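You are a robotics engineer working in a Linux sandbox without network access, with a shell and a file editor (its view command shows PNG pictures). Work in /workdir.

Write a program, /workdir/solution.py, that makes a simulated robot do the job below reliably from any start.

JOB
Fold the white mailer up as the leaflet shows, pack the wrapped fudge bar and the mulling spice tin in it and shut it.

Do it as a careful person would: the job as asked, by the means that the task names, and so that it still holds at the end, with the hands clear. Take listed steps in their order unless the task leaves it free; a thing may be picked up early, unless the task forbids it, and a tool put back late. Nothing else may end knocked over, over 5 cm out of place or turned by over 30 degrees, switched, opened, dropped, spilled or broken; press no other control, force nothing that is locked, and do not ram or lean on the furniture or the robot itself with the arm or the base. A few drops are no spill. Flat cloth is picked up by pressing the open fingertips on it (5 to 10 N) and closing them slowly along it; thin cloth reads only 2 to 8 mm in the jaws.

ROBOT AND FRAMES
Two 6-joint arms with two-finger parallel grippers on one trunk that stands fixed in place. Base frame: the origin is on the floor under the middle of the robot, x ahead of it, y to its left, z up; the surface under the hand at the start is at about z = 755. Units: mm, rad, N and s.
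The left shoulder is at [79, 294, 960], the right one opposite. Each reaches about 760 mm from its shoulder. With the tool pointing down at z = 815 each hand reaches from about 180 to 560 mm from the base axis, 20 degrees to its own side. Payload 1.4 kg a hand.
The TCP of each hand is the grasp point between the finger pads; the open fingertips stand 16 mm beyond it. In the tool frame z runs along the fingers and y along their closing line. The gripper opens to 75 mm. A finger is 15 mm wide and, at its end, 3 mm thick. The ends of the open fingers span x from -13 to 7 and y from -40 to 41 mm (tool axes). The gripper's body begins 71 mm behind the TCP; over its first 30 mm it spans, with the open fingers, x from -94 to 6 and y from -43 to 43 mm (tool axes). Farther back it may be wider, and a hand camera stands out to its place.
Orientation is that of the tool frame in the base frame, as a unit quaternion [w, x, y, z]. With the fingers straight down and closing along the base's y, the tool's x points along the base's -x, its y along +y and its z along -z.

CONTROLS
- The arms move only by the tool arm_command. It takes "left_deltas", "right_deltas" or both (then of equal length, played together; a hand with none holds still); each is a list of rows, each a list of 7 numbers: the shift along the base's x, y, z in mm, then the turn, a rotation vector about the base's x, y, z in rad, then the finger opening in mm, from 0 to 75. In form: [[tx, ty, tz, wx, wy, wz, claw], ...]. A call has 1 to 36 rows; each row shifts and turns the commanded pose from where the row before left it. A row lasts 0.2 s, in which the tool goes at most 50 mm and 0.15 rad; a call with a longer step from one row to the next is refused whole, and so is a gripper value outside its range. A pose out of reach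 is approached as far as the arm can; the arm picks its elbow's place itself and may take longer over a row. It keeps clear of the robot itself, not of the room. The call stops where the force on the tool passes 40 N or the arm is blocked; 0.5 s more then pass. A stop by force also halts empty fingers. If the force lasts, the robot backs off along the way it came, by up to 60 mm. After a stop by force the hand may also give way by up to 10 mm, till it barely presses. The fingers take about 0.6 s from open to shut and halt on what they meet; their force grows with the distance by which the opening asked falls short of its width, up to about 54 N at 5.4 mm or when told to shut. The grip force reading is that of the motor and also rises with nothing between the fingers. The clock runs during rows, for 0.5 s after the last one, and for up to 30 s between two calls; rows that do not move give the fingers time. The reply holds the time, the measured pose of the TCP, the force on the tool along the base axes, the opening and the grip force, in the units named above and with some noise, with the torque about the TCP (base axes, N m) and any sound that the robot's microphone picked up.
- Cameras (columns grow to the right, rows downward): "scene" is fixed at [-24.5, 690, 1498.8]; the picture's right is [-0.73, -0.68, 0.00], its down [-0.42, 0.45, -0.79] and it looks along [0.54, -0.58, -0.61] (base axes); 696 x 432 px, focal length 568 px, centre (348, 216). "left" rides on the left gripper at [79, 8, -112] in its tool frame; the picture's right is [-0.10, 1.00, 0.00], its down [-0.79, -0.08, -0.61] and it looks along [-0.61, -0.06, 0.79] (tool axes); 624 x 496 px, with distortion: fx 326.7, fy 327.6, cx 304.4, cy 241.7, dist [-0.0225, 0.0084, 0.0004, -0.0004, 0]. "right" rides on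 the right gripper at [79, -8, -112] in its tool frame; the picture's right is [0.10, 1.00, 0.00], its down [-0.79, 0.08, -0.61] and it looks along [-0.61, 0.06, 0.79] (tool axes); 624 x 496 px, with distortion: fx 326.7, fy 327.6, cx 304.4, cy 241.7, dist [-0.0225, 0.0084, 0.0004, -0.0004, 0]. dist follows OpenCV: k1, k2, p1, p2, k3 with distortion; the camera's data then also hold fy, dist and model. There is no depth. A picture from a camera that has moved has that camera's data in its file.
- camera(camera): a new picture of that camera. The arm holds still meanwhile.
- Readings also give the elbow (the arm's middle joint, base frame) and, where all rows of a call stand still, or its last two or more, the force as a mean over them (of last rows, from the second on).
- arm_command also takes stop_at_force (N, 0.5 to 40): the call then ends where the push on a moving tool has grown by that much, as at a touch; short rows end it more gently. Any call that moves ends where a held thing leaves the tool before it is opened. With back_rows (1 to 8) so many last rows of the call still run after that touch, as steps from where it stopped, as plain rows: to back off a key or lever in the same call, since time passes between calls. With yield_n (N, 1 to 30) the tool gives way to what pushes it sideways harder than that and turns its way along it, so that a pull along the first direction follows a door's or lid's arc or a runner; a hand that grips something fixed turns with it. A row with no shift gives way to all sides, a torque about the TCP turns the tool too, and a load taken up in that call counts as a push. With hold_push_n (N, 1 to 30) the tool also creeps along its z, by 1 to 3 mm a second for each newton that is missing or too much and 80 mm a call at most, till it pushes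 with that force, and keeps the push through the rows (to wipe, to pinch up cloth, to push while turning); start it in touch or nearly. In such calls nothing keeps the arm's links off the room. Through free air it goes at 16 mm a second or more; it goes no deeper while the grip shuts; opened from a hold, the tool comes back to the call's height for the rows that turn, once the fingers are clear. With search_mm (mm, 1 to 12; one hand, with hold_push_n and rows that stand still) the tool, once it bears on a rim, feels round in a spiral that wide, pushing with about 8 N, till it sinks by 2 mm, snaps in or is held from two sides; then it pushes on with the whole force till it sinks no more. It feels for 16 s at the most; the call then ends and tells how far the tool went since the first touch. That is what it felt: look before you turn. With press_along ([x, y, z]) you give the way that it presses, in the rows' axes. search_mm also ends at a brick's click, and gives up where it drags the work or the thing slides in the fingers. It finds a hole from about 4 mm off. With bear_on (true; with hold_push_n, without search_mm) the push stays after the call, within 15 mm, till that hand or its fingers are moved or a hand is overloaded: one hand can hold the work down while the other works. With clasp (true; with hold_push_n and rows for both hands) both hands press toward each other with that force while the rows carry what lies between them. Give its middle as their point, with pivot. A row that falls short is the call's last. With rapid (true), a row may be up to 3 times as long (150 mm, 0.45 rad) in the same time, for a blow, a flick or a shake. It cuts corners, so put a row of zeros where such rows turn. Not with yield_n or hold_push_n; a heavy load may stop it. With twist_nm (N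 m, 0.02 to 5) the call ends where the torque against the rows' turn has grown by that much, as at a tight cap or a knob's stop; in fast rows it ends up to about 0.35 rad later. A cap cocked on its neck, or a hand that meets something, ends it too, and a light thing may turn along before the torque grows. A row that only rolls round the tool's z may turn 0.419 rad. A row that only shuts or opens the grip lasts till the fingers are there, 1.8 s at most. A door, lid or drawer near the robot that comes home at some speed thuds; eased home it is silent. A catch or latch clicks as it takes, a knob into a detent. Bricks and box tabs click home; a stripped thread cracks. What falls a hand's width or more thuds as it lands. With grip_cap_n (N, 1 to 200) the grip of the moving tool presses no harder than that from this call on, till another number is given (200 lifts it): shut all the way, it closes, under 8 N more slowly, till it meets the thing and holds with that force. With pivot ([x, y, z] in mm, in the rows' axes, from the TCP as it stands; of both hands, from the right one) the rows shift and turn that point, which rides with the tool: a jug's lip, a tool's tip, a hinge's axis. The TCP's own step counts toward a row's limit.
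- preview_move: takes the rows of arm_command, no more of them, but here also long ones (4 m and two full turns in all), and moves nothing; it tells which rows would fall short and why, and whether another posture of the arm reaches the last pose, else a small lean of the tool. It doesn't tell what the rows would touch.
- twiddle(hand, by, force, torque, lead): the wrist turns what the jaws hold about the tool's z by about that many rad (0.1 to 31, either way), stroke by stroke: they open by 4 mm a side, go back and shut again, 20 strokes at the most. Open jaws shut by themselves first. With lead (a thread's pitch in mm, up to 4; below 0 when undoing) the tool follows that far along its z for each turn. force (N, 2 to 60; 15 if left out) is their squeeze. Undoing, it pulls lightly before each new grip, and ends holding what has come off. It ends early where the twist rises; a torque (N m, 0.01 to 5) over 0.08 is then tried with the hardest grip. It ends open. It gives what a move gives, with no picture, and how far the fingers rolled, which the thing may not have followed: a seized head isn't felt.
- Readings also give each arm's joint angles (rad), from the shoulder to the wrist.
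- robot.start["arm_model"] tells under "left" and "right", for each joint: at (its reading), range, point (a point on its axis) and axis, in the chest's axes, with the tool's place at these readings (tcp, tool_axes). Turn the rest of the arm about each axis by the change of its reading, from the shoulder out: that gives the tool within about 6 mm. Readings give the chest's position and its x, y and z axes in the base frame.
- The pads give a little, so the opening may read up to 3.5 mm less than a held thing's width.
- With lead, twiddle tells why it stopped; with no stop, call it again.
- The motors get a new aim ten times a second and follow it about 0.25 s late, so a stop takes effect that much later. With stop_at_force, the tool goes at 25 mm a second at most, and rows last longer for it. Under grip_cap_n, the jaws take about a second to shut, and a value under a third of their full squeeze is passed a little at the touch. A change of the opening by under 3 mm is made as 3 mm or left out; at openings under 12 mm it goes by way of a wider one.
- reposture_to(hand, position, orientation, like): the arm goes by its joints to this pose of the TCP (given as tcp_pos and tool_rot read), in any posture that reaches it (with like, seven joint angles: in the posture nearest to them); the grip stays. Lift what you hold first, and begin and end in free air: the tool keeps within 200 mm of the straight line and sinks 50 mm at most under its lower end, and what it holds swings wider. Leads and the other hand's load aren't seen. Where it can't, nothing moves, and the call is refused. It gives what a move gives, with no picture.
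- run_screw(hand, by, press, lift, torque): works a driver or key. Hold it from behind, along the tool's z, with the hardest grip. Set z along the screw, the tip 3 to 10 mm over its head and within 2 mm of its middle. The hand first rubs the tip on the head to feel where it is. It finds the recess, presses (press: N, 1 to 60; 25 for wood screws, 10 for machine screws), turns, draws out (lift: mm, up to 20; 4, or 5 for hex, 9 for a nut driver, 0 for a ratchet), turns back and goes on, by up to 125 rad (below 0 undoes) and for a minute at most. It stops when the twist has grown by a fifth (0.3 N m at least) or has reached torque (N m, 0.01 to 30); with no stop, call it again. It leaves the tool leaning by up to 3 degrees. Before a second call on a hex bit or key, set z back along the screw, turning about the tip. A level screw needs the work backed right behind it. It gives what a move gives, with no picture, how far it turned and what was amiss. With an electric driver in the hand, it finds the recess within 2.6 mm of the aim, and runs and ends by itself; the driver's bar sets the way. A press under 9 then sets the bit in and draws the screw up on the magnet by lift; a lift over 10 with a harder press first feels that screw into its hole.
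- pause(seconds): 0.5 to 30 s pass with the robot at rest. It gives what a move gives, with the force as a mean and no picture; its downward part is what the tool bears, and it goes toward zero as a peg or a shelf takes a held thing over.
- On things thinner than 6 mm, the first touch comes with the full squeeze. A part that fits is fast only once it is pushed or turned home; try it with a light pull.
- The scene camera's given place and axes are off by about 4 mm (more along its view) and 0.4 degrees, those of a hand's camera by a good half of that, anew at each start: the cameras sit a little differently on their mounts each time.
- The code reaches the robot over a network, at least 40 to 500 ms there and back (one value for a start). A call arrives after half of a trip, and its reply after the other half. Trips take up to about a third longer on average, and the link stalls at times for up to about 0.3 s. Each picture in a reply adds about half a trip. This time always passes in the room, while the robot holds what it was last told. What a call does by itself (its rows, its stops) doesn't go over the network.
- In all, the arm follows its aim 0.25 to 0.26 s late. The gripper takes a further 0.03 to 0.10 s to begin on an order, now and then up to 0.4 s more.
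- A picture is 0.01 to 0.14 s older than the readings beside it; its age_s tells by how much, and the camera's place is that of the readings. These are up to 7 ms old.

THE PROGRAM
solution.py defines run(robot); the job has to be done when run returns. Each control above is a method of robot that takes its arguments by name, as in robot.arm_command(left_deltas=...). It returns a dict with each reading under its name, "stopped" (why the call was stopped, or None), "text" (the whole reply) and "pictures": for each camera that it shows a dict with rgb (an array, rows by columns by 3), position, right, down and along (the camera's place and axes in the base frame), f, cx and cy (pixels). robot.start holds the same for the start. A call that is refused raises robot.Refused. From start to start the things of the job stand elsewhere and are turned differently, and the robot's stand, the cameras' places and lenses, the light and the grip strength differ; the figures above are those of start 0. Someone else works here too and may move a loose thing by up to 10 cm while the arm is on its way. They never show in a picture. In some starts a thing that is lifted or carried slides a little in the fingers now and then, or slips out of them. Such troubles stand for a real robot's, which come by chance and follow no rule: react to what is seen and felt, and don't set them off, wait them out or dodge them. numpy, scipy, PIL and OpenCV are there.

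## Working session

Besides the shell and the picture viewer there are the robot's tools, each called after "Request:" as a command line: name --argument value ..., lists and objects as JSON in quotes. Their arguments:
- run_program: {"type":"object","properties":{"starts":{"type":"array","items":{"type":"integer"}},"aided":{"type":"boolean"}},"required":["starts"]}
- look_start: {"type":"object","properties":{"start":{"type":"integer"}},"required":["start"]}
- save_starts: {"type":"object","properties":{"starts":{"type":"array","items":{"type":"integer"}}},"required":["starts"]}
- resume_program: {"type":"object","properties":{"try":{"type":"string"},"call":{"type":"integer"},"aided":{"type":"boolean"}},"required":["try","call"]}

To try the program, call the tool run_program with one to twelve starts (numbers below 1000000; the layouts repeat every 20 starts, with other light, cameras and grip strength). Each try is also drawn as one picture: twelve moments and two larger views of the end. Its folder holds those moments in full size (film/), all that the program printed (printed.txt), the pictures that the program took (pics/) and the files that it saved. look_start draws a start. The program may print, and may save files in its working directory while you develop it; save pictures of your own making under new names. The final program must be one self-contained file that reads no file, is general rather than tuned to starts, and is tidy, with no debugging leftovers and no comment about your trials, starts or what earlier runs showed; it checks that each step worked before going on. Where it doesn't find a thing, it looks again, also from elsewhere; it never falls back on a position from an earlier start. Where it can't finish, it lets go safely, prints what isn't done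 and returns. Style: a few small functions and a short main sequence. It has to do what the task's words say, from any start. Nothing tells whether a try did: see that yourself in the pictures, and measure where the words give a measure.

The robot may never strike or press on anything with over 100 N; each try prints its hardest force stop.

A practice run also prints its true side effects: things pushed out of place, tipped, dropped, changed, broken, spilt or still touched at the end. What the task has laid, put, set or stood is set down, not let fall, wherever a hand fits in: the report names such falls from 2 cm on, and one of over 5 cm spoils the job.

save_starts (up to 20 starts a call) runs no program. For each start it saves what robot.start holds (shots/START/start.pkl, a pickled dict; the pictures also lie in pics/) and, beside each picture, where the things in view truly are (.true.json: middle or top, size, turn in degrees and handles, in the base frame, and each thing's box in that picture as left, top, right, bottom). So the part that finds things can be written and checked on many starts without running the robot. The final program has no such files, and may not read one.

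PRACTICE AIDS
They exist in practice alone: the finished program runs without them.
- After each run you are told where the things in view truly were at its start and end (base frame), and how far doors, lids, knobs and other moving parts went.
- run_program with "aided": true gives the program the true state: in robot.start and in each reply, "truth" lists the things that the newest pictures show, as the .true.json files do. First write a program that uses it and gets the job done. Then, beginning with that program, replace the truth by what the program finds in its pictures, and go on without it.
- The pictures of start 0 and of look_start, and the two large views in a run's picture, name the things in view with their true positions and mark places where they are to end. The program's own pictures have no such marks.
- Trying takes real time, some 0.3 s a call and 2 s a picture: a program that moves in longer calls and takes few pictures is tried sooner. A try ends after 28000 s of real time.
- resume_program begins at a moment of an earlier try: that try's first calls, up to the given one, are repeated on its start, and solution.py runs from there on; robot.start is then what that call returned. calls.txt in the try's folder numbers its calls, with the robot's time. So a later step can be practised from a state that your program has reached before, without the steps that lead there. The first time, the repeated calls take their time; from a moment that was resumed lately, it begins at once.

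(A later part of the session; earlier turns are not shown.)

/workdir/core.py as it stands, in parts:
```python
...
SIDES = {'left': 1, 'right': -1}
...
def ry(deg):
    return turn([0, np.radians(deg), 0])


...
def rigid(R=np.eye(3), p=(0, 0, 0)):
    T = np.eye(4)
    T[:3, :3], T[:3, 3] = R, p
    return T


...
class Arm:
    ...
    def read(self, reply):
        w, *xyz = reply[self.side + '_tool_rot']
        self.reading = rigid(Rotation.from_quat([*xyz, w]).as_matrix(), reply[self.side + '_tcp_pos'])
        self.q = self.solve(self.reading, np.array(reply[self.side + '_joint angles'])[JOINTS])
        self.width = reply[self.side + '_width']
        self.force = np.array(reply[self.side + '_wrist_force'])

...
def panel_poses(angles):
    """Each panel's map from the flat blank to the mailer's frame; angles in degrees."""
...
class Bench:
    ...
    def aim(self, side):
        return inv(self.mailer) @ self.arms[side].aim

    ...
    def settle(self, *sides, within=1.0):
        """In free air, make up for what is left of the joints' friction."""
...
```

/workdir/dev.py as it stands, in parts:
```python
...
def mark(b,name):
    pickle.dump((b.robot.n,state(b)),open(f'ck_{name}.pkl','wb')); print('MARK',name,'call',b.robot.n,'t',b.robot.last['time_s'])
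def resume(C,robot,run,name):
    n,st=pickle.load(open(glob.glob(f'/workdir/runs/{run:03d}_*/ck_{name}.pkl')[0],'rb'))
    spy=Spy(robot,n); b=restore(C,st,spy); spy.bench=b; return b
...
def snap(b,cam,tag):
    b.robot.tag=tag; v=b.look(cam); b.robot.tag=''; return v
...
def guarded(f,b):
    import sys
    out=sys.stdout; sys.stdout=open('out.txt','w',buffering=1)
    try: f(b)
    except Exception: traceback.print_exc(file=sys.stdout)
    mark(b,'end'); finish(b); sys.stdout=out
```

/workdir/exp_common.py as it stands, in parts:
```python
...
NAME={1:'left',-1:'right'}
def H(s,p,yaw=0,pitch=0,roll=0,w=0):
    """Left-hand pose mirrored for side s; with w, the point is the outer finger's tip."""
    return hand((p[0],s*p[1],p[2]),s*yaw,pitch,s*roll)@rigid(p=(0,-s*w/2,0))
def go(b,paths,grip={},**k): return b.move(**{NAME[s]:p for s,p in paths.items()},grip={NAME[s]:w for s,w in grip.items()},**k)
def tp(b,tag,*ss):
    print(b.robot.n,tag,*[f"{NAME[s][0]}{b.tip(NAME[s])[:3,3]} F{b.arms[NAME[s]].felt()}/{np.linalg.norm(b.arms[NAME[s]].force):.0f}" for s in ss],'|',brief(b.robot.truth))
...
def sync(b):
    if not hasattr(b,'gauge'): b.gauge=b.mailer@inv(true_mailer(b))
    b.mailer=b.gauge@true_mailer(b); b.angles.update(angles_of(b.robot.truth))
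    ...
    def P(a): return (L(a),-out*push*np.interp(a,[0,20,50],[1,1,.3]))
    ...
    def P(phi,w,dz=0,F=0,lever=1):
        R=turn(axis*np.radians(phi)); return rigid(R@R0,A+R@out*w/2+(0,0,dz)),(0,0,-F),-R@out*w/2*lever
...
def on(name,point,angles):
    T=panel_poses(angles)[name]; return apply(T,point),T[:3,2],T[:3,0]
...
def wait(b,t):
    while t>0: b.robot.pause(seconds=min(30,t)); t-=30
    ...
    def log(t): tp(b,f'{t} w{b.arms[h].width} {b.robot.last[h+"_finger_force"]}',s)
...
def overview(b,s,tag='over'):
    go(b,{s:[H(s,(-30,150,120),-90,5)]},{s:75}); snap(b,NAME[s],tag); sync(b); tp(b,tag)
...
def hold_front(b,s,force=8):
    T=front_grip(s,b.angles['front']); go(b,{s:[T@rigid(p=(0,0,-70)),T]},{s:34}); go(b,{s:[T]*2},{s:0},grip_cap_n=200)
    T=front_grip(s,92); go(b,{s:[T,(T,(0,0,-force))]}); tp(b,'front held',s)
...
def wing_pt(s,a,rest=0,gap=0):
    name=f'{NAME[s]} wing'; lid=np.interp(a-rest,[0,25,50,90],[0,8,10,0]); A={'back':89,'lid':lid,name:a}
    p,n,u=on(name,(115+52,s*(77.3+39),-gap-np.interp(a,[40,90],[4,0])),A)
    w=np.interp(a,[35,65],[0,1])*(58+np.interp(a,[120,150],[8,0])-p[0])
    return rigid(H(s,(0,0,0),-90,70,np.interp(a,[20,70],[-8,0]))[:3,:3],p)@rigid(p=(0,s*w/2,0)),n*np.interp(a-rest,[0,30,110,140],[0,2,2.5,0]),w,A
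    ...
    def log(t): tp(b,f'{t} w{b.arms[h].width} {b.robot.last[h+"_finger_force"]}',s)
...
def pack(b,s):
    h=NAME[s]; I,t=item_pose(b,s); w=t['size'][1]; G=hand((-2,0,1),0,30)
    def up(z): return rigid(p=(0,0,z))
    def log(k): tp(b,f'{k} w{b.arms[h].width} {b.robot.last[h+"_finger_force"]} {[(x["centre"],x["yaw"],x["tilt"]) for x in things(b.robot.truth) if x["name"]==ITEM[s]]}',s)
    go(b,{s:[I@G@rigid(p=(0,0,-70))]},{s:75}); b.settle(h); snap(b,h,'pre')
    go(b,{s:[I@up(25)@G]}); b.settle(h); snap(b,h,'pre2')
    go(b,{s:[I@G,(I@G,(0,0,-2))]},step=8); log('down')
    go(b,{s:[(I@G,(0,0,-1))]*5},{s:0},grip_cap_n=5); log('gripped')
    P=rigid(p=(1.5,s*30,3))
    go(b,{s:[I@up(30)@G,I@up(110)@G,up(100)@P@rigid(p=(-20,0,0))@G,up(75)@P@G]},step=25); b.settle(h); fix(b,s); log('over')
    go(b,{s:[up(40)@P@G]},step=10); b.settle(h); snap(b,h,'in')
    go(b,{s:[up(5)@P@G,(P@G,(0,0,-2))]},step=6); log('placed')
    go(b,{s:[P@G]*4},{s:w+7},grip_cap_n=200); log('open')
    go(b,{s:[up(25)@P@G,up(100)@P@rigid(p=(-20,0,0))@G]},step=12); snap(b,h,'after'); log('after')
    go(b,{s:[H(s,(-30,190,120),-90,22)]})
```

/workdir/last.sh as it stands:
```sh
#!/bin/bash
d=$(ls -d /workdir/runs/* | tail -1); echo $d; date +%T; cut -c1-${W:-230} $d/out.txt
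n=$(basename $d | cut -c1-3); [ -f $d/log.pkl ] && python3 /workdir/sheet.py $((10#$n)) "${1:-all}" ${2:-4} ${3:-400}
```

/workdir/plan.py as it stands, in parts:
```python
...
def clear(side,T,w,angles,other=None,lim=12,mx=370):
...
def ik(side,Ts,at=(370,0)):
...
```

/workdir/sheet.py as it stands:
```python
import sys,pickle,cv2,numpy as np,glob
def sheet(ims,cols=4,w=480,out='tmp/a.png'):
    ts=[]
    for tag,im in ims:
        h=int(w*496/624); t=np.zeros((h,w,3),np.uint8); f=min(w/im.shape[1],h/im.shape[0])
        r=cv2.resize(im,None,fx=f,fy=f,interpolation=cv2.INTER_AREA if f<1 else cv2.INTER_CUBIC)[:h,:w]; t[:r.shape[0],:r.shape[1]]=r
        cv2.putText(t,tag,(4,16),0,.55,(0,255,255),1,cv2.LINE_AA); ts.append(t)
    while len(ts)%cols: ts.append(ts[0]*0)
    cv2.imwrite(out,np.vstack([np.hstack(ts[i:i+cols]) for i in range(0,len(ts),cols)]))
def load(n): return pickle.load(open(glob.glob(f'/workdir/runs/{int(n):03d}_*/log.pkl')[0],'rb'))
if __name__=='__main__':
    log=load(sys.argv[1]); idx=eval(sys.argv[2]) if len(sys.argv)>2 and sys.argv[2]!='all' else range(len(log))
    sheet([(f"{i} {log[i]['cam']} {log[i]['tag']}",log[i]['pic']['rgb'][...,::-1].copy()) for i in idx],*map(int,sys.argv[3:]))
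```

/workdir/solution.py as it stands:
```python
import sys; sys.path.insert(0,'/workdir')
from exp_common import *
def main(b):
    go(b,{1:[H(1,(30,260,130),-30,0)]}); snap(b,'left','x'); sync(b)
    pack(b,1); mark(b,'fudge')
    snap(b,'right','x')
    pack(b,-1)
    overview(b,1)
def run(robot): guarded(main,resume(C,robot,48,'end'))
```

View /workdir/tmp/a.png

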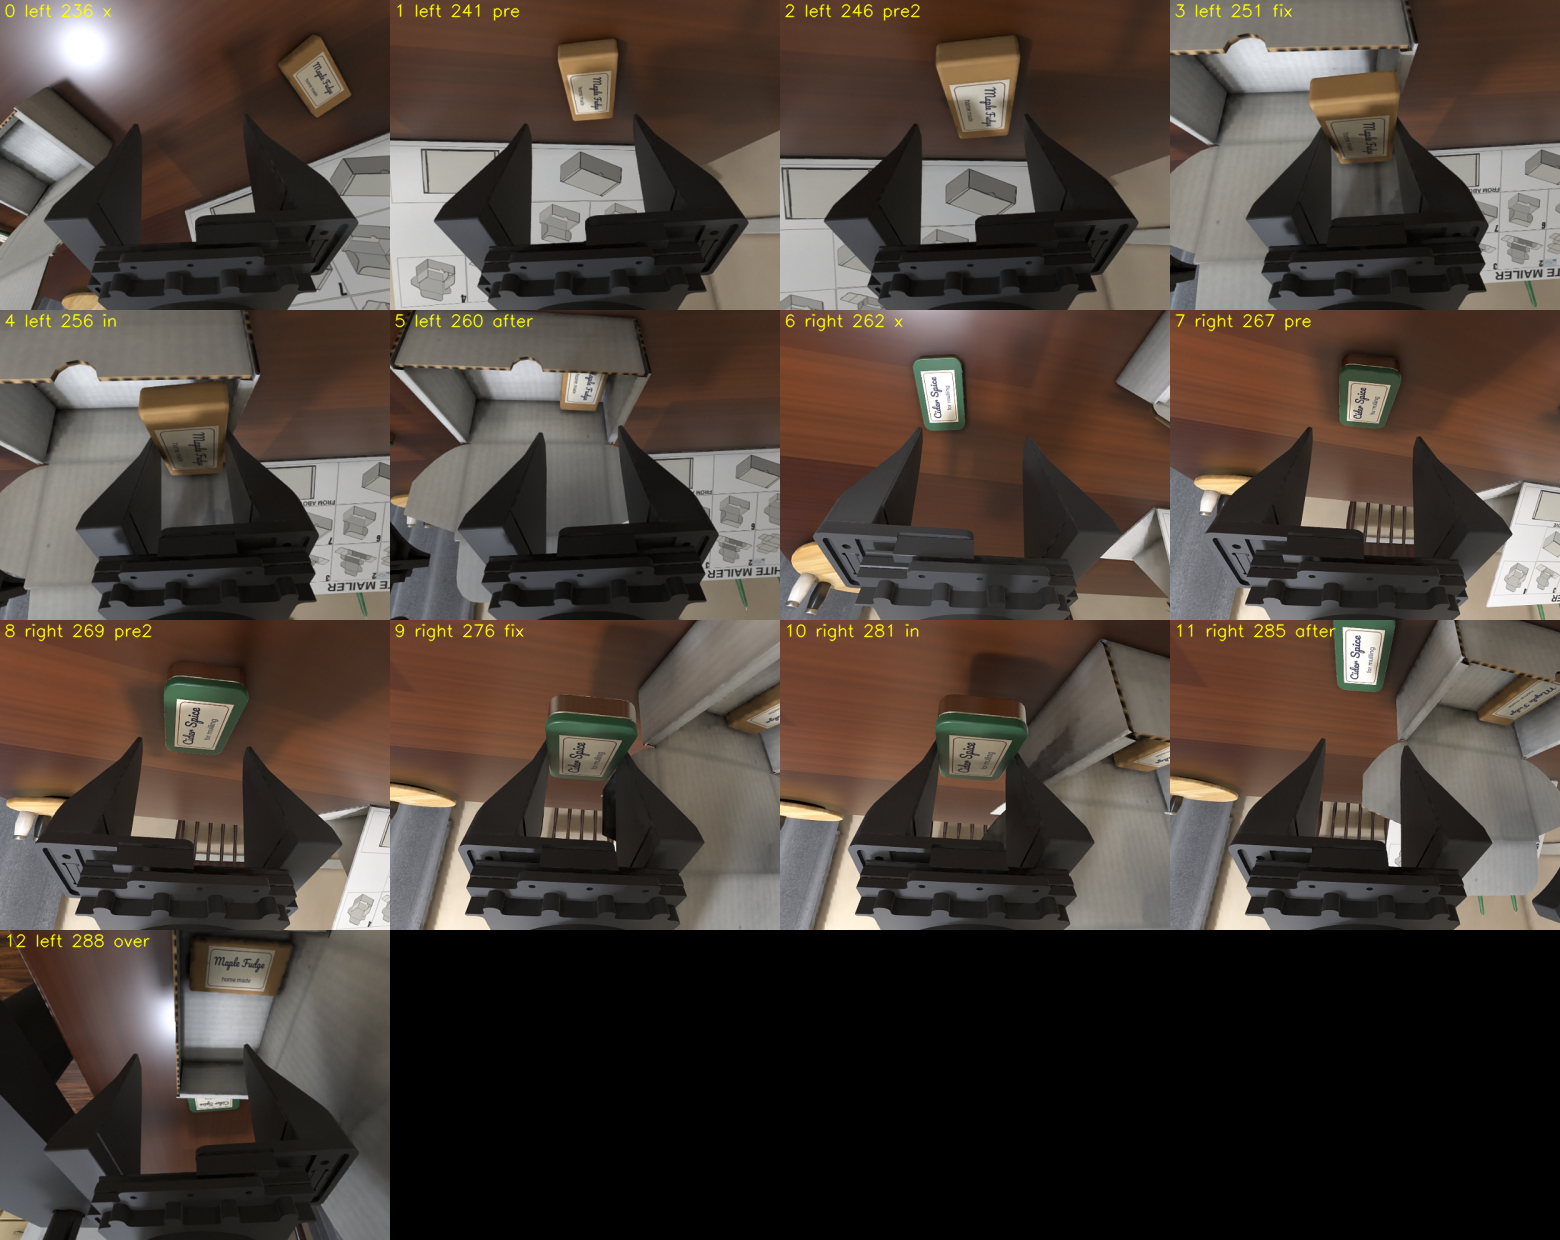

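```bash
cd /workdir; python3 - <<'EOF'
s=open('exp_common.py').read()
s=s.replace("go(b,{s:[(I@G,(0,0,-1))]*5},{s:0},grip_cap_n=5); log('gripped')","go(b,{s:[(I@G,(0,0,-1))]*2},{s:w+8}); go(b,{s:[(I@G,(0,0,-1))]*6},{s:0},grip_cap_n=5); log('gripped')")
s=s.replace("I@up(110)@G,up(100)@P@rigid(p=(-20,0,0))@G,up(75)@P@G]","I@up(90)@G,rigid(p=(-25,s*220,95))@G,up(90)@P@rigid(p=(-25,0,0))@G,up(75)@P@G]")
open('exp_common.py','w').write(s)
s=open('solution.py').read()
s=s.replace("snap(b,'right','x')","snap(b,'right','x'); sync(b)")
open('solution.py','w').write(s)
EOF
```

```text
(no output)
```

Request:
resume_program --try "048_start1" --call 234 --aided true

```text
start 1: the program ran to its end; ended at 582 s after 57 calls; force stops 0; side effects: none; picture: runs/050_start1/film.png
truly, at the start (base frame, mm): white mailer middle [325.0, 80.0, 756.0], turned -90.0 degrees; wrapped fudge bar middle [493.0, 380.0, 764.0], turned 13.0 degrees; white mailer inside top [329.0, 80.0, 758.0], turned -90.0 degrees; mulling spice tin middle [490.0, -304.0, 764.0], turned -168.0 degrees; white mailer left inner wall middle [325.0, 266.0, 756.0], turned to 0.0 degrees (shut 90.0, open 0.0); white mailer left wall top middle [325.0, 233.0, 756.0], turned to 0.0 degrees (shut 90.0, open 0.0); white mailer right inner wall middle [325.0, -106.0, 756.0], turned to 0.0 degrees (shut 90.0, open 0.0); white mailer left front ear middle [242.0, 189.0, 756.0], turned to -0.0 degrees (shut 90.0, open 0.0); white mailer left outer wall middle [325.0, 199.0, 756.0], turned to -0.0 degrees (shut 90.0, open 0.0); white mailer right wall top middle [325.0, -73.0, 756.0], turned to 0.0 degrees (shut 90.0, open 0.0); white mailer left back ear middle [408.0, 189.0, 756.0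], turned to 0.0 degrees (shut 90.0, open 0.0); white mailer right outer wall middle [325.0, -39.0, 756.0], turned to -0.0 degrees (shut 90.0, open 0.0)
truly, at the end (base frame, mm): white mailer middle [385.0, 2.0, 756.0], turned -86.0 degrees; wrapped fudge bar middle [383.0, 35.0, 767.0], turned 3.0 degrees; white mailer inside top [389.0, 2.0, 758.0], turned -86.0 degrees; mulling spice tin middle [384.0, -27.0, 767.0], turned -175.0 degrees; white mailer left lid wing middle [434.0, 105.0, 870.0], turned to 0.0 degrees (shut 90.0, open 0.0); white mailer left wall top middle [379.0, 87.0, 818.0], turned to 80.6 degrees (shut 90.0, open 0.0); white mailer left outer wall middle [379.0, 90.0, 787.0], turned to 89.6 degrees (shut 90.0, open 0.0); white mailer left front ear middle [349.0, 85.0, 785.0], turned to 89.5 degrees (shut 90.0, open 0.0); white mailer right lid wing middle [447.0, -93.0, 870.0], turned to 0.1 degrees (shut 90.0, open 0.0); white mailer left inner wall middle [379.0, 83.0, 789.0], turned to 98.6 degrees (shut 90.0, open 0.0); white mailer right wall top middle [391.0, -83.0, 818.0], turned to 80.5 degrees (shut 90.0, open 0.0); white mailer right outer wall middle [391.0, -86.0, 787.0], turned to 89.6 degrees (shut 90.0, open 0.0); white mailer right front ear middle [361.0, -85.0, 785.0], turned to 89.5 degrees (shut 90.0, open 0.0); white mailer right inner wall middle [390.0, -79.0, 789.0], turned to 98.7 degrees (shut 90.0, open 0.0); white mailer right back ear middle [421.0, -81.0, 786.0], turned to 89.5 degrees (shut 90.0, open 0.0); white mailer lid middle [440.0, 6.0, 870.0], turned to -0.6 degrees (shut 90.0, open 0.0)
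truly, parts that move: white mailer left inner wall turns from 90 (shut) to 0 (open) degrees: 0 at the start, 0 to 98.7 on the way, 98.6 at the end; white mailer left wall top turns from 90 (shut) to 0 (open) degrees: 0 at the start, 0 to 80.6 on the way, 80.6 at the end; white mailer right inner wall turns from 90 (shut) to 0 (open) degrees: 0 at the start, 0 to 98.8 on the way, 98.7 at the end; white mailer left front ear turns from 90 (shut) to 0 (open) degrees: -0 at the start, -0 to 89.5 on the way, 89.5 at the end; white mailer left outer wall turns from 90 (shut) to 0 (open) degrees: -0 at the start, -0 to 89.6 on the way, 89.6 at the end; white mailer right wall top turns from 90 (shut) to 0 (open) degrees: 0 at the start, 0 to 80.5 on the way, 80.5 at the end; white mailer left back ear turns from 90 (shut) to 0 (open) degrees: 0 at the start, 0 to 0 on the way, 0 at the end; white mailer right outer wall turns from 90 (shut) to 0 (open) degrees: -0 at the start, -0 to 89.6 on the way, 89.6 at the end
```

```bash
cd /workdir; W=140 ./last.sh "[3,4,5,9,10,11,12]" 4 390
```

```text
/workdir/runs/050_start1
22:37:13
245 down w74.5 0.0 [([493.0, 380.0, 764.0], 13.0, 0)] l[127.6 368.3  -1.5] F[ 0.1  0.  -1.5]/4 | M386,3,0 y4 t0 back=89 flap=-11 front=91 LI
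247 gripped w45.9 7.4 [([495.0, 374.0, 764.0], 13.0, 0)] l[128.6 370.   -0.3] F[ 0.1 -0.3 -0.8]/1 | M386,3,0 y4 t0 back=89 flap=-11 front=91
252 fix [-0.6 -4.  -0.9] [ 0.3 -0.8 -0.6] 88 [0.4 0.4 0.5]
252 over w45.9 7.6 [([385.0, 30.0, 839.0], 4.0, 1)] l[-2.1 27.1 76.8] F[-0.2  0.1  0.5]/2 | M386,3,0 y4 t0 back=89 flap=-11 front=91 LI=99 L
258 placed w45.9 7.2 [([384.0, 37.0, 767.0], 4.0, 0)] l[-3.9 32.7  3.4] F[ 0.7 -0.3 -2.7]/4 | M386,3,0 y4 t0 back=89 flap=-11 front=91 LI=99
259 open w52.9 0.8 [([384.0, 37.0, 767.0], 3.0, 0)] l[ 0.8 29.2  5.8] F[-0.  -0.1 -0.6]/1 | M385,4,0 y3 t0 back=90 flap=-11 front=91 LI=99 L
261 after w52.9 0.0 [([384.0, 37.0, 767.0], 3.0, 0)] l[-18.   29.5 105.2] F[-0.2  0.  -0.1]/2 | M385,4,0 y3 t0 back=90 flap=-11 front=91 LI=
MARK fudge call 262 t 542.9
272 down w74.4 0.1 [([490.0, -304.0, 764.0], -168.0, 0)] r[  84. -314.   -1.] F[-0.   0.2 -1.5]/6 | M385,4,0 y3 t0 back=90 flap=-11 front=91
274 gripped w49.1 4.2 [([490.0, -304.0, 764.0], -168.0, 0)] r[  84.8 -312.2    0.1] F[ 0.2 -0.2 -1. ]/1 | M385,4,0 y3 t0 back=90 flap=-11 fr
279 fix [1.2 0.4 0.4] [ 0.4  0.4 -0.1] 99 [0.5 0.4 0.5]
279 over w49.1 4.7 [([388.0, -24.0, 841.0], -178.0, 0)] r[  1.6 -28.   79.4] F[-0.3 -0.   0.2]/5 | M385,4,0 y3 t0 back=90 flap=-11 front=91 
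285 placed w49.1 4.2 [([383.0, -28.0, 767.0], -177.0, 0)] r[ -3.8 -31.4   4.8] F[ 0.9  0.4 -3.5]/6 | M385,4,0 y3 t0 back=90 front=91 LI=99 L
286 open w56.1 0.1 [([384.0, -28.0, 767.0], -176.0, 0)] r[  2.7 -28.8   8.1] F[ 0.1  0.1 -1.4]/1 | M385,2,0 y4 t0 back=90 front=91 LI=99 LO=
288 after w56.1 0.0 [([384.0, -27.0, 767.0], -175.0, 0)] r[-19.2 -28.1 108. ] F[ 0.5 -0.1 -1.5]/1 | M385,2,0 y4 t0 back=90 flap=-11 front=91
291 over | M385,2,0 y4 t0 back=89 flap=-11 front=91 LI=99 LO=90 LT=81 lid=-1 RBE=90 RFE=90 RI=99 RO=90 RT=80
MARK end call 291 t 581.1
```

View /workdir/tmp/a.png

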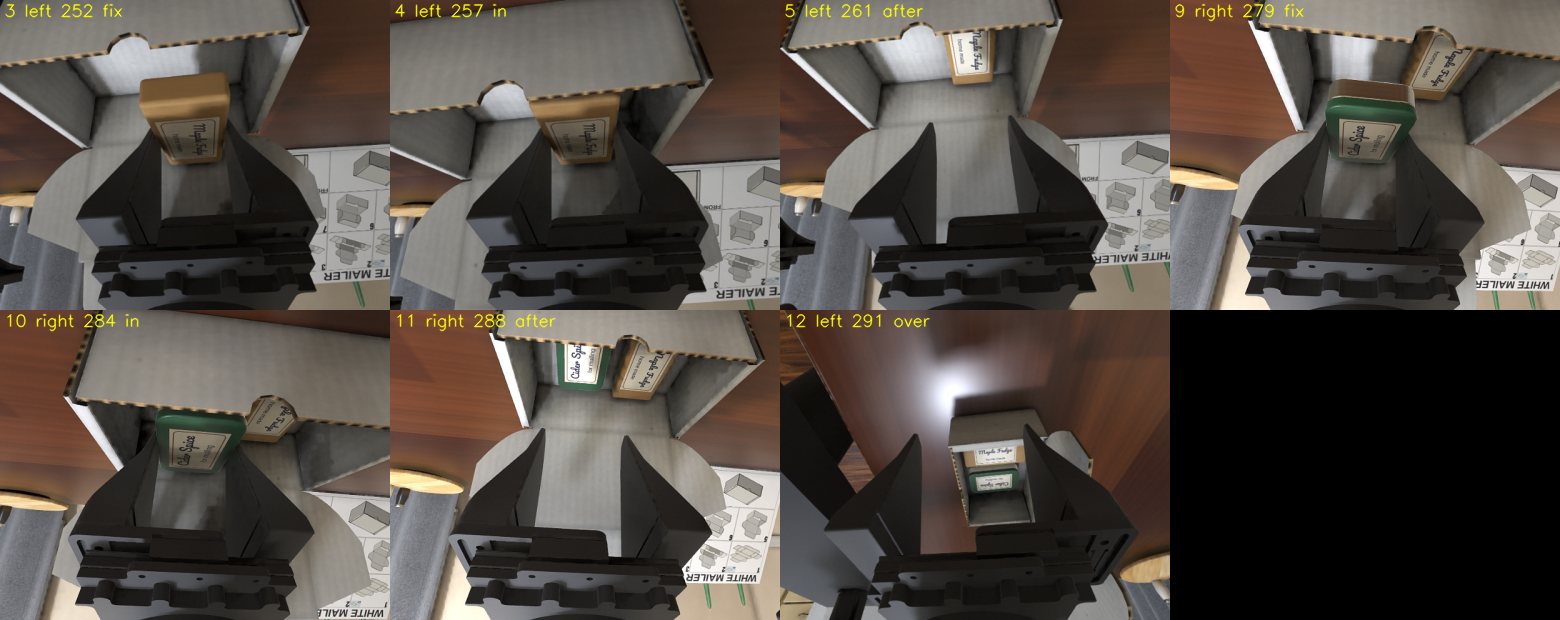

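```bash
cd /workdir; cat >> exp_common.py <<'EOF'
def lid_grip(s,lid=0): return panel_poses({'back':89,'lid':lid})['lid']@rigid(ry(90),(168,s*59,1.5))@H(s,(0,0,0),-90,68)
def flap_pt(s,a,rest=-11,gap=0):
    A={'back':89,'lid':0,'flap':a}; p,n,u=on('flap',(262,s*38,-gap-np.interp(a,[30,90],[4,0])),A)
    return H(s,p,-90,62),n*3.8*np.clip(a-rest,0,.3*a+14)/42,A
def fold_flap(b,s,top=118):
    G=lid_grip(-s); r=b.angles.get('flap',0); T=flap_pt(s,r,r,14)[0]
    go(b,{-s:[G@rigid(p=(0,0,-110)),G],s:[rigid(p=(0,s*90,10))@T,T]},{-s:34,s:0}); go(b,{-s:[G]*2},{-s:0},grip_cap_n=200); tp(b,'lid held',s,-s); snap(b,NAME[s],'held')
    def run(angles,rest):
        P=[flap_pt(s,a,rest) for a in angles]; go(b,{s:[p[:2] for p in P],-s:[(G,-p[1]*(1,1,0)) for p in P]},step=8)
    run(np.linspace(r,55,6),r); tp(b,f'55 {b.aim(NAME[s])[:3,3]}',s,-s)
    run(np.linspace(65,top,5),r); wait(b,3); tp(b,f'top {b.aim(NAME[s])[:3,3]}',s,-s); snap(b,NAME[s],'top')
    run((100,80,60),69); T=b.aim(NAME[s])
    go(b,{s:[rigid(p=(0,s*130,15))@T],-s:[G]*4+[G@rigid(p=(0,0,-110))]},{-s:34}); tp(b,'off',s)
def front_grip(s,a,y=52): return panel_poses({'front':a})['front']@rigid(ry(-90),(-54-38,s*y,1.5))@H(s,(0,0,0),-90,42)
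def fold_wing(b,s,top=158):
    r=b.angles.get(f'{NAME[s]} wing',0); T=wing_pt(s,r,r,12)[0]
    def run(angles,rest):
        P=[wing_pt(s,a,rest) for a in angles]; go(b,{s:[p[:2] for p in P]},{s:[p[2] for p in P]},step=8); tp(b,f'{angles[-1]} {b.aim(NAME[s])[:3,3]} w{b.arms[NAME[s]].width}',s)
    go(b,{s:[rigid(p=(0,s*60,0))@T,T]},{s:0}); b.settle(NAME[s])
    run(np.linspace(r,45,5),r); run(np.linspace(55,95,5),r); run(np.linspace(105,top,6),r); wait(b,6); snap(b,NAME[s],'top')
    run((140,120,100,85),93); T=b.aim(NAME[s]); go(b,{s:[rigid(p=(0,s*80,0))@T]}); tp(b,'off',s)
EOF
cat > tmp/t.py <<'EOF'
import sys; sys.path.insert(0,'/workdir')
from exp_common import *
from plan import *
A={'front':90,'back':89,**{f'{h} {e}':90 for h in SIDES for e in('front ear','back ear','outer','top','inner')}}
for mx in(385,):
  O=('right',lid_grip(-1),3); print(clear(*O,A),ik('right',[O[1]@rigid(p=(0,0,-110)),O[1]],(mx,0)))
  for a in(-11,30,60,90,118):
    T,f,S=flap_pt(1,a); print('flap',a,T[:3,3],f,clear('left',T,0,{**A,**S},O,mx=mx),'|',clear(*O,{**A,**S}),ik('left',[T],(mx,0))[-1])
  O=('right',front_grip(-1,91),3); print(ik('right',[O[1]],(mx,0)))
  for a in(0,30,60,90,120,140,158):
    T,f,w,S=wing_pt(1,a); print('wing',a,T[:3,3],round(w),clear('left',T,w,{**A,**S,'flap':67},O,mx=mx),'|',clear(*O,{**A,**S,'flap':67}),ik('left',[T],(mx,0)))
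EOF
python3 tmp/t.py
```

```text
fin-1/lid:-0 fin-1/flap:2 fin-1/right wing:-0 ['q[ -2  30  94  61  22 -94]', 'q[ 13  29 109  13  25 -57]']
flap -11 [ 71.   38.  207.4] [-0.  0.  0.] tip-1/flap:-4 | fin-1/lid:-0 fin-1/flap:2 fin-1/right wing:-0 q[ 18  25  89  37  33 -56]
flap 30 [ 41.3  38.  206.9] [-1.8  0.  -1. ] tip-1/flap:1 | fin-1/lid:-0 fin-1/flap:2 fin-1/right wing:-0 q[ 19  18  98  32  33 -54]
flap 60 [ 22.7  38.  192.1] [-1.5  0.  -2.5] tip+1/flap:-0 | fin-1/lid:-0 fin-1/flap:2 fin-1/right wing:-0 q[ 20  15 106  26  34 -52]
flap 90 [ 14.9  38.  169.7] [-0.1  0.  -3.7] tip+1/flap:-1 | fin-1/lid:-0 fin-1/flap:2 fin-1/right wing:-0 q[ 20  15 111  20  34 -52]
flap 118 [ 18.8  38.  149.7] [ 2.  0. -4.] tip+1/flap:-1 | fin-1/lid:-0 fin+1/flap:1 fin-1/right wing:-0 q[ 20  18 113  16  34 -52]
['q[ 31  20 129   7  54 -51]']
wing 0 [ 61.5 116.3 114.4] 0 tip-1/left wing:0 | tip+1/front:-1 body/flap:11 fin-1/right front ear:7 fin-1/right outer:7 fin-1/right top:3 fin-1/right inner:3 ['q[  4  36  96  43  20 -77]']
wing 30 [ 33.8 113.8 112.2] 0 tip+1/left wing:2 | tip+1/front:-1 body/flap:-7 fin-1/right front ear:7 fin-1/right outer:7 fin-1/right top:3 fin-1/right inner:3 ['q[  5  30 107  35  20 -75]']
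wing 60 [ 37.7 100.2 110. ] 40 tip-1/left wing:2 | tip+1/front:-1 body/flap:-5 fin-1/right front ear:7 fin-1/right outer:7 fin-1/right top:3 fin-1/right inner:3 ['q[  7  28 112  22  21 -69]']
wing 90 [ 41.5  78.8 115.2] 49 tip+1/lid:8 tip-1/left wing:-0 | tip+1/front:-1 body/flap:11 fin-1/right front ear:7 fin-1/right outer:7 fin-1/right top:3 fin-1/right inner:3 ['q[ 11  26 114  13  23 -61]']
wing 120 [ 43.7  59.1 115.1] 45 fin+1/lid:8 fin+1/flap:8 tip-1/left wing:0 | tip+1/front:-1 body/flap:11 fin-1/right front ear:7 fin-1/right outer:7 fin-1/right top:3 fin-1/right inner:3 ['q[ 13  27 114   6  24 -55]']
wing 140 [ 45.2  48.4 114.9] 31 fin+1/lid:2 fin-1/flap:-0 tip-1/left wing:0 | tip+1/front:-1 body/flap:11 fin-1/right front ear:7 fin-1/right outer:7 fin-1/right top:3 fin-1/right inner:3 ['q[ 15  27 114   3  25 -52]']
wing 158 [ 49.   41.7 114.8] 18 fin+1/lid:-0 fin-1/flap:-7 tip-1/left wing:0 | tip+1/front:-1 body/flap:11 fin-1/right front ear:7 fin-1/right outer:7 fin-1/right top:3 fin-1/right inner:3 ['q[ 16  28 113   2  25 -51]']
```

```bash
cd /workdir; cat >> exp_common.py <<'EOF'
def front_grip(s,a,y=50): return panel_poses({'front':a})['front']@rigid(ry(-90),(-54-42,s*y,1.5))@H(s,(0,0,0),-90,47)
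def wing_pt(s,a,rest=0,gap=0):
    name=f'{NAME[s]} wing'; lid=np.interp(a-rest,[0,25,50,90],[0,4,4,0]); A={'back':89,'lid':lid,name:a}
    p,n,u=on(name,(115+42,s*(77.3+37),-gap-np.interp(a,[40,90],[4,0])),A)
    w=np.interp(a,[35,65],[0,1])*(58+np.interp(a,[120,150],[8,0])-p[0])
    return rigid(H(s,(0,0,0),-90,75,np.interp(a,[20,70],[-8,0]))[:3,:3],p)@rigid(p=(0,s*w/2,0)),n*np.interp(a-rest,[0,30,110,140],[0,1.6,2.5,0]),w,A
EOF
python3 tmp/t.py | tail -8
cat > solution.py <<'EOF'
import sys; sys.path.insert(0,'/workdir')
from exp_common import *
def main(b):
    sync(b); b.angles['flap']=-11
    go(b,{s:[H(s,(20,230,140),-90,55)] for s in(1,-1)})
    fold_flap(b,1); mark(b,'flap')
    go(b,{-1:[H(-1,(-54,190,130),-90,47)]}); sync(b); hold_front(b,-1); fold_wing(b,1); mark(b,'wing')
    snap(b,'left','after'); snap(b,'scene','after')
def run(robot): guarded(main,resume(C,robot,50,'end'))
EOF
```

```text
['q[ 29  19 131   3  50 -51]']
wing 0 [ 61.3 114.3 104.4] 0 tip-1/left wing:0 | tip+1/front:-1 body/flap:11 fin-1/right front ear:7 fin-1/right outer:8 fin-1/right top:4 fin-1/right inner:5 ['q[  3  38  99  38  15 -77]']
wing 30 [ 39.1 112.1 103.7] 0 tip-1/left wing:2 | tip+1/front:-1 body/flap:2 fin-1/right front ear:7 fin-1/right outer:8 fin-1/right top:4 fin-1/right inner:5 ['q[  4  33 108  30  15 -75]']
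wing 60 [ 41.2  99.2 102.9] 35 tip-1/left wing:2 | tip+1/front:-1 body/flap:4 fin-1/right front ear:7 fin-1/right outer:8 fin-1/right top:4 fin-1/right inner:5 ['q[  6  31 114  16  16 -68]']
wing 90 [ 42.4  78.8 105.1] 47 tip+1/lid:8 tip-1/left wing:-0 | tip+1/front:-1 body/flap:11 fin-1/right front ear:7 fin-1/right outer:8 fin-1/right top:4 fin-1/right inner:5 ['q[  9  29 117   3  18 -58]']
wing 120 [ 44.5  60.1 105.1] 43 fin+1/lid:8 tip-1/left wing:-0 | tip+1/front:-1 body/flap:11 fin-1/right front ear:7 fin-1/right outer:8 fin-1/right top:4 fin-1/right inner:5 ['q[ 12  30 118  -5  19 -51]']
wing 140 [ 45.8  49.9 104.9] 30 fin+1/lid:2 fin+1/flap:6 tip-1/left wing:-0 | tip+1/front:-1 body/flap:11 fin-1/right front ear:7 fin-1/right outer:8 fin-1/right top:4 fin-1/right inner:5 ['q[ 13  30 118  -9  20 -47]']
wing 158 [ 49.3  43.6 104.8] 17 fin+1/lid:-0 fin+1/flap:1 tip-1/left wing:-0 | tip+1/front:-1 body/flap:11 fin-1/right front ear:7 fin-1/right outer:8 fin-1/right top:4 fin-1/right inner:5 ['q[ 14  31 117 -11  21 -46]']
```

Request:
resume_program --try "050_start1" --call 291 --aided true

```text
start 1: the program ran to its end; ended at 633 s after 27 calls; force stops 0; side effects: gift box front is still touched; picture: runs/051_start1/film.png
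truly, at the start (base frame, mm): white mailer middle [325.0, 80.0, 756.0], turned -90.0 degrees; wrapped fudge bar middle [493.0, 380.0, 764.0], turned 13.0 degrees; white mailer inside top [329.0, 80.0, 758.0], turned -90.0 degrees; mulling spice tin middle [490.0, -304.0, 764.0], turned -168.0 degrees; white mailer left inner wall middle [325.0, 266.0, 756.0], turned to 0.0 degrees (shut 90.0, open 0.0); white mailer left wall top middle [325.0, 233.0, 756.0], turned to 0.0 degrees (shut 90.0, open 0.0); white mailer right inner wall middle [325.0, -106.0, 756.0], turned to 0.0 degrees (shut 90.0, open 0.0); white mailer left front ear middle [242.0, 189.0, 756.0], turned to -0.0 degrees (shut 90.0, open 0.0); white mailer left outer wall middle [325.0, 199.0, 756.0], turned to -0.0 degrees (shut 90.0, open 0.0); white mailer right wall top middle [325.0, -73.0, 756.0], turned to 0.0 degrees (shut 90.0, open 0.0); white mailer left back ear middle [408.0, 189.0, 756.0], turned to 0.0 degrees (shut 90.0, open 0.0); white mailer right outer wall middle [325.0, -39.0, 756.0], turned to -0.0 degrees (shut 90.0, open 0.0)
truly, at the end (base frame, mm): white mailer middle [376.0, 7.0, 756.0], turned -81.0 degrees; white mailer right wall top middle [389.0, -77.0, 818.0], turned to 80.5 degrees (shut 90.0, open 0.0); white mailer right inner wall middle [388.0, -74.0, 789.0], turned to 98.7 degrees (shut 90.0, open 0.0); white mailer right outer wall middle [389.0, -81.0, 787.0], turned to 89.6 degrees (shut 90.0, open 0.0); white mailer front wall middle [323.0, -1.0, 787.0], turned to 91.3 degrees (shut 90.0, open 0.0); white mailer left lid wing middle [398.0, 87.0, 871.0], turned to 92.6 degrees (shut 90.0, open 0.0); white mailer left wall top middle [363.0, 91.0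, 818.0], turned to 80.5 degrees (shut 90.0, open 0.0); white mailer left back ear middle [393.0, 95.0, 786.0], turned to 89.5 degrees (shut 90.0, open 0.0); white mailer back wall middle [430.0, 15.0, 787.0], turned to 89.7 degrees (shut 90.0, open 0.0); white mailer left outer wall middle [363.0, 94.0, 787.0], turned to 89.6 degrees (shut 90.0, open 0.0); white mailer right lid wing middle [446.0, -83.0, 870.0], turned to 1.1 degrees (shut 90.0, open 0.0); white mailer left inner wall middle [364.0, 87.0, 789.0], turned to 98.7 degrees (shut 90.0, open 0.0); white mailer lid middle [431.0, 15.0, 870.0], turned to -1.4 degrees (shut 90.0, open 0.0); white mailer tuck flap middle [428.0, 15.0, 949.0], turned to 13.4 degrees (shut 90.0, open 0.0); leaflet middle [731.0, 310.0, 888.0], turned -90.0 degrees
truly, parts that move: white mailer left inner wall turns from 90 (shut) to 0 (open) degrees: 0 at the start, 0 to 98.7 on the way, 98.7 at the end; white mailer left wall top turns from 90 (shut) to 0 (open) degrees: 0 at the start, 0 to 80.6 on the way, 80.5 at the end; white mailer right inner wall turns from 90 (shut) to 0 (open) degrees: 0 at the start, 0 to 98.8 on the way, 98.7 at the end; white mailer left front ear turns from 90 (shut) to 0 (open) degrees: -0 at the start, -0 to -0 on the way, -0 at the end; white mailer left outer wall turns from 90 (shut) to 0 (open) degrees: -0 at the start, -0 to 89.6 on the way, 89.6 at the end; white mailer right wall top turns from 90 (shut) to 0 (open) degrees: 0 at the start, 0 to 80.5 on the way, 80.5 at the end; white mailer left back ear turns from 90 (shut) to 0 (open) degrees: 0 at the start, 0 to 89.5 on the way, 89.5 at the end; white mailer right outer wall turns from 90 (shut) to 0 (open) degrees: -0 at the start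, -0 to 89.6 on the way, 89.6 at the end
```

```bash
cd /workdir; W=260 ./last.sh all 3 500 | sed -E 's/ (LBE|LFE|RBE|RFE|LI|LO|LT|RI|RO|RT)=[-0-9]+//g'
```

```text
/workdir/runs/051_start1
22:47:36
294 lid held l[ 86.4  37.1 209.3] F[ 0.1 -0.5 -0.8]/1 r[ 58.  -58.7 116.3] F[ 1.7  1.5 -0.5]/2 | M387,3,0 y5 t0 back=89 flap=-11 front=91 lid=-1
296 55 [ 25.2  38.  195.3] l[ 42.6  39.7 204. ] F[-3.5 -1.3 -3.5]/8 r[ 61.  -57.9 117.1] F[2.3 0.7 0. ]/3 | M390,4,1 y6 t0 back=90 flap=22 front=91
298 top [ 18.8  38.  149.7] l[ 56.3  41.1 168.3] F[-1.9 -1.7 -5.9]/7 r[ 56.1 -56.1 116.2] F[-0.7 -0.   0.3]/3 | M389,4,0 y6 t0 back=91 flap=29 front=91
301 off l[ 26.1 170.  207.8] F[-0.2 -0.9 -0.6]/0 | M375,5,0 y8 t0 back=90 flap=14 front=91 lid=1 RW=1
MARK flap call 301 t 603.2
305 front held r[-52.4 -53.4  40.1] F[ 0.2  0.4 -7.4]/9 | M376,7,0 y8 t0 back=90 front=91 lid=1 RW=1
310 45.0 [ 36.3 107.1 102.8] w11.9 l[ 38.9 109.4 104.6] F[-0.4 -3.8 -1. ]/4 | M376,7,0 y9 t0 back=91 front=91 LW=31 lid=5 RW=1
311 95.0 [ 42.4  75.6 105.1] w47.5 l[ 46.2  77.  108.5] F[ 1.1 -4.1 -0.9]/4 | M376,7,0 y9 t0 flap=14 front=91 LW=103 lid=2 RW=1
312 158.0 [ 49.3  43.6 104.8] w17.7 l[ 48.4  48.2 103.1] F[ 0.8 -3.  -1.2]/3 | M376,7,0 y9 t0 back=90 flap=14 front=91 LW=156 lid=-1
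315 85 [ 42.6  82.4 105.1] w45.8 l[ 45.1  82.7 106.8] F[-0.1 -0.5 -0.3]/1 | M376,7,0 y9 t0 back=90 flap=13 front=91 LW=95 lid=-1 RW=1
316 off l[ 43.  164.5 102.7] F[-0.8 -0.1  0.2]/3 | M376,7,0 y9 t0 back=90 flap=13 front=91 LW=93 lid=-1 RW=1
MARK wing call 316 t 632.3
MARK end call 318 t 632.3
```

View /workdir/tmp/a.png

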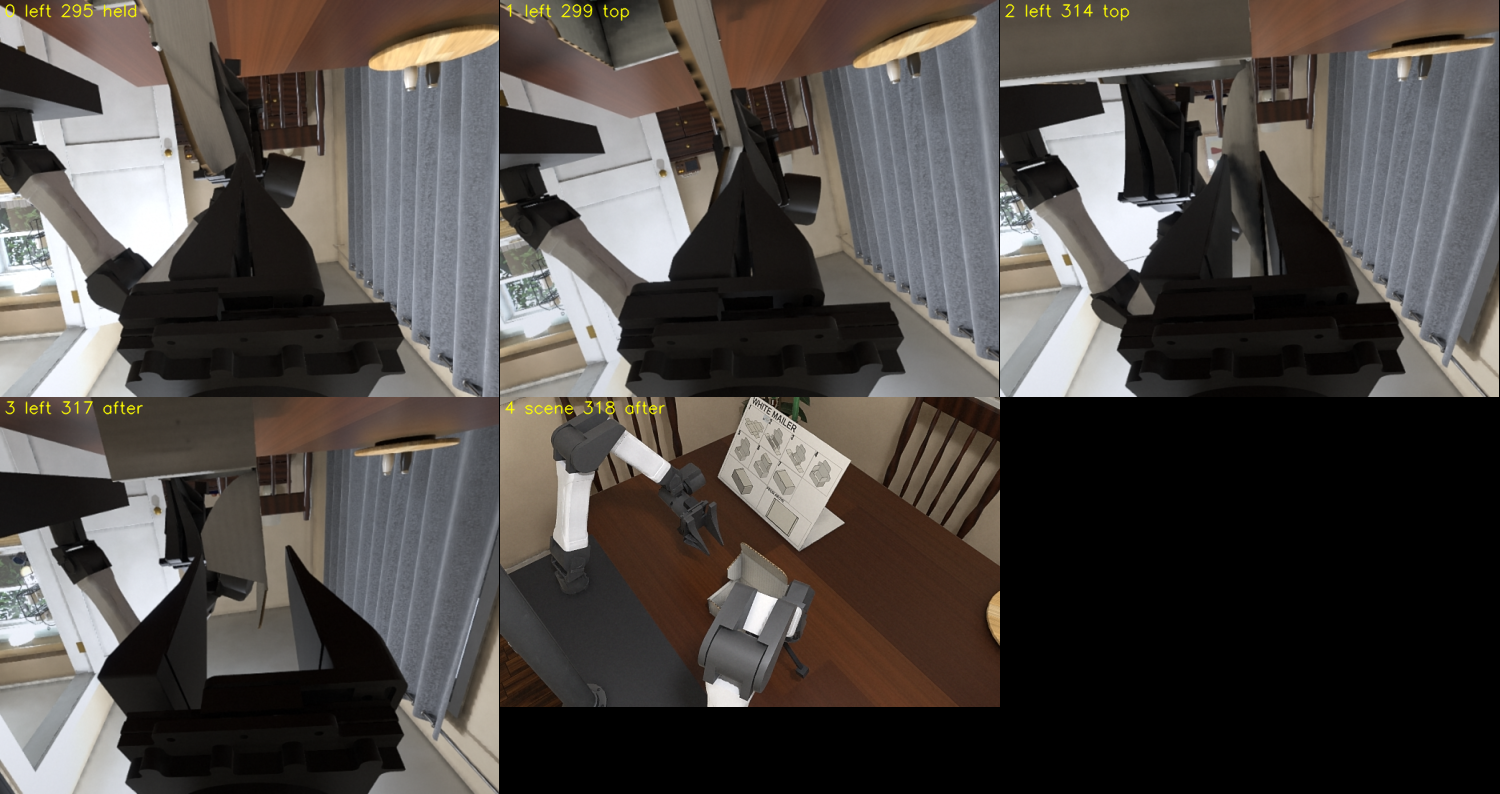

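```bash
cd /workdir; cat >> exp_common.py <<'EOF'
def lid_grip(s,lid=0): return panel_poses({'back':89,'lid':lid})['lid']@rigid(ry(90),(150,s*62,1.5))@H(s,(0,0,0),-90,72)
EOF
python3 tmp/t.py | head -6 | cut -c1-200
cat > solution.py <<'EOF'
import sys; sys.path.insert(0,'/workdir')
from exp_common import *
def main(b):
    sync(b); b.angles['flap']=-11
    go(b,{s:[H(s,(20,230,140),-90,55)] for s in(1,-1)})
    fold_flap(b,1); mark(b,'flap')
    for s in(1,-1):
        go(b,{-s:[H(-s,(-54,190,130),-90,47)],s:[H(s,(20,230,120),-90,60)]}); snap(b,NAME[-s],'pre'); sync(b); hold_front(b,-s); fold_wing(b,s); leave_front(b,-s)
    overview(b,1); snap(b,'scene','after')
def run(robot): guarded(main,resume(C,robot,50,'end'))
EOF
cat >> exp_common.py <<'EOF'
def leave_front(b,s):
    T=front_grip(s,91); go(b,{s:[T]*5+[T@rigid(p=(0,0,-70)),H(s,(-54,200,120),-90,40)]},{s:[0,30]})
EOF
sed -i 's/cut -c1-${W:-230} $d\/out.txt/if [ -n "$S" ]; then sed -E "s\/ (LBE|LFE|RBE|RFE|LI|LO|LT|RI|RO|RT)=[-0-9]+\/\/g" $d\/out.txt; else cat $d\/out.txt; fi | cut -c1-${W:-230}/' last.sh; cat last.sh
```

```text
tip-1/lid:-0 fin-1/right wing:-0 ['q[  -4   35   95   61   18 -101]', 'q[ 12  32 112   4  21 -55]']
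flap -11 [ 71.   38.  207.4] [-0.  0.  0.] tip-1/flap:-4 | tip-1/lid:-0 fin-1/right wing:-0 q[ 18  25  89  37  33 -56]
flap 30 [ 41.3  38.  206.9] [-1.8  0.  -1. ] tip-1/flap:1 | tip-1/lid:-0 fin-1/right wing:-0 q[ 19  18  98  32  33 -54]
flap 60 [ 22.7  38.  192.1] [-1.5  0.  -2.5] tip+1/flap:-0 | tip-1/lid:-0 fin-1/right wing:-0 q[ 20  15 106  26  34 -52]
flap 90 [ 14.9  38.  169.7] [-0.1  0.  -3.7] tip+1/flap:-1 | tip-1/lid:-0 fin-1/right wing:-0 q[ 20  15 111  20  34 -52]
flap 118 [ 18.8  38.  149.7] [ 2.  0. -4.] tip+1/flap:-1 | tip-1/lid:-0 fin-1/right wing:-0 q[ 20  18 113  16  34 -52]
#!/bin/bash
d=$(ls -d /workdir/runs/* | tail -1); echo $d; date +%T; if [ -n "$S" ]; then sed -E "s/ (LBE|LFE|RBE|RFE|LI|LO|LT|RI|RO|RT)=[-0-9]+//g" $d/out.txt; else cat $d/out.txt; fi | cut -c1-${W:-230}
n=$(basename $d | cut -c1-3); [ -f $d/log.pkl ] && python3 /workdir/sheet.py $((10#$n)) "${1:-all}" ${2:-4} ${3:-400}
```

Request:
resume_program --try "050_start1" --call 291 --aided true

```text
start 1: the program ran to its end; ended at 642 s after 30 calls; force stops 0; side effects: gift box front is still touched; picture: runs/052_start1/film.png
truly, at the start (base frame, mm): white mailer middle [325.0, 80.0, 756.0], turned -90.0 degrees; wrapped fudge bar middle [493.0, 380.0, 764.0], turned 13.0 degrees; white mailer inside top [329.0, 80.0, 758.0], turned -90.0 degrees; mulling spice tin middle [490.0, -304.0, 764.0], turned -168.0 degrees; white mailer left inner wall middle [325.0, 266.0, 756.0], turned to 0.0 degrees (shut 90.0, open 0.0); white mailer left wall top middle [325.0, 233.0, 756.0], turned to 0.0 degrees (shut 90.0, open 0.0); white mailer right inner wall middle [325.0, -106.0, 756.0], turned to 0.0 degrees (shut 90.0, open 0.0); white mailer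 left front ear middle [242.0, 189.0, 756.0], turned to -0.0 degrees (shut 90.0, open 0.0); white mailer left outer wall middle [325.0, 199.0, 756.0], turned to -0.0 degrees (shut 90.0, open 0.0); white mailer right wall top middle [325.0, -73.0, 756.0], turned to 0.0 degrees (shut 90.0, open 0.0); white mailer left back ear middle [408.0, 189.0, 756.0], turned to 0.0 degrees (shut 90.0, open 0.0); white mailer right outer wall middle [325.0, -39.0, 756.0], turned to -0.0 degrees (shut 90.0, open 0.0)
truly, at the end (base frame, mm): white mailer middle [382.0, 6.0, 756.0], turned -81.0 degrees; wrapped fudge bar middle [379.0, 38.0, 767.0], turned 8.0 degrees; white mailer inside top [386.0, 7.0, 758.0], turned -81.0 degrees; mulling spice tin middle [381.0, -22.0, 767.0], turned -173.0 degrees; white mailer left wall top middle [369.0, 91.0, 818.0], turned to 80.5 degrees (shut 90.0, open 0.0); white mailer left inner wall middle [370.0, 87.0, 789.0], turned to 98.8 degrees (shut 90.0, open 0.0); white mailer front wall middle [329.0, -2.0, 787.0], turned to 91.2 degrees (shut 90.0, open 0.0); white mailer left outer wall middle [369.0, 94.0, 787.0], turned to 89.6 degrees (shut 90.0, open 0.0); white mailer left back ear middle [399.0, 95.0, 786.0], turned to 89.5 degrees (shut 90.0, open 0.0); white mailer left lid wing middle [403.0, 87.0, 871.0], turned to 92.6 degrees (shut 90.0, open 0.0); white mailer back wall middle [435.0, 15.0, 787.0], turned to 89.6 degrees (shut 90.0, open 0.0); white mailer lid middle [437.0, 15.0, 870.0], turned to -0.9 degrees (shut 90.0, open 0.0); white mailer right front ear middle [365.0, -82.0, 785.0], turned to 89.5 degrees (shut 90.0, open 0.0); white mailer right lid wing middle [451.0, -84.0, 870.0], turned to 1.3 degrees (shut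 90.0, open 0.0); white mailer right inner wall middle [394.0, -74.0, 789.0], turned to 98.7 degrees (shut 90.0, open 0.0); white mailer right wall top middle [395.0, -78.0, 818.0], turned to 80.5 degrees (shut 90.0, open 0.0)
truly, parts that move: white mailer left inner wall turns from 90 (shut) to 0 (open) degrees: 0 at the start, 0 to 98.8 on the way, 98.8 at the end; white mailer left wall top turns from 90 (shut) to 0 (open) degrees: 0 at the start, 0 to 80.6 on the way, 80.5 at the end; white mailer right inner wall turns from 90 (shut) to 0 (open) degrees: 0 at the start, 0 to 98.8 on the way, 98.7 at the end; white mailer left front ear turns from 90 (shut) to 0 (open) degrees: -0 at the start, -0 to 89.5 on the way, 89.5 at the end; white mailer left outer wall turns from 90 (shut) to 0 (open) degrees: -0 at the start, -0 to 89.6 on the way, 89.6 at the end; white mailer right wall top turns from 90 (shut) to 0 (open) degrees: 0 at the start, 0 to 80.5 on the way, 80.5 at the end; white mailer left back ear turns from 90 (shut) to 0 (open) degrees: 0 at the start, 0 to 89.5 on the way, 89.5 at the end; white mailer right outer wall turns from 90 (shut) to 0 (open) degrees: -0 at the start, -0 to 89.6 on the way, 89.6 at the end
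```

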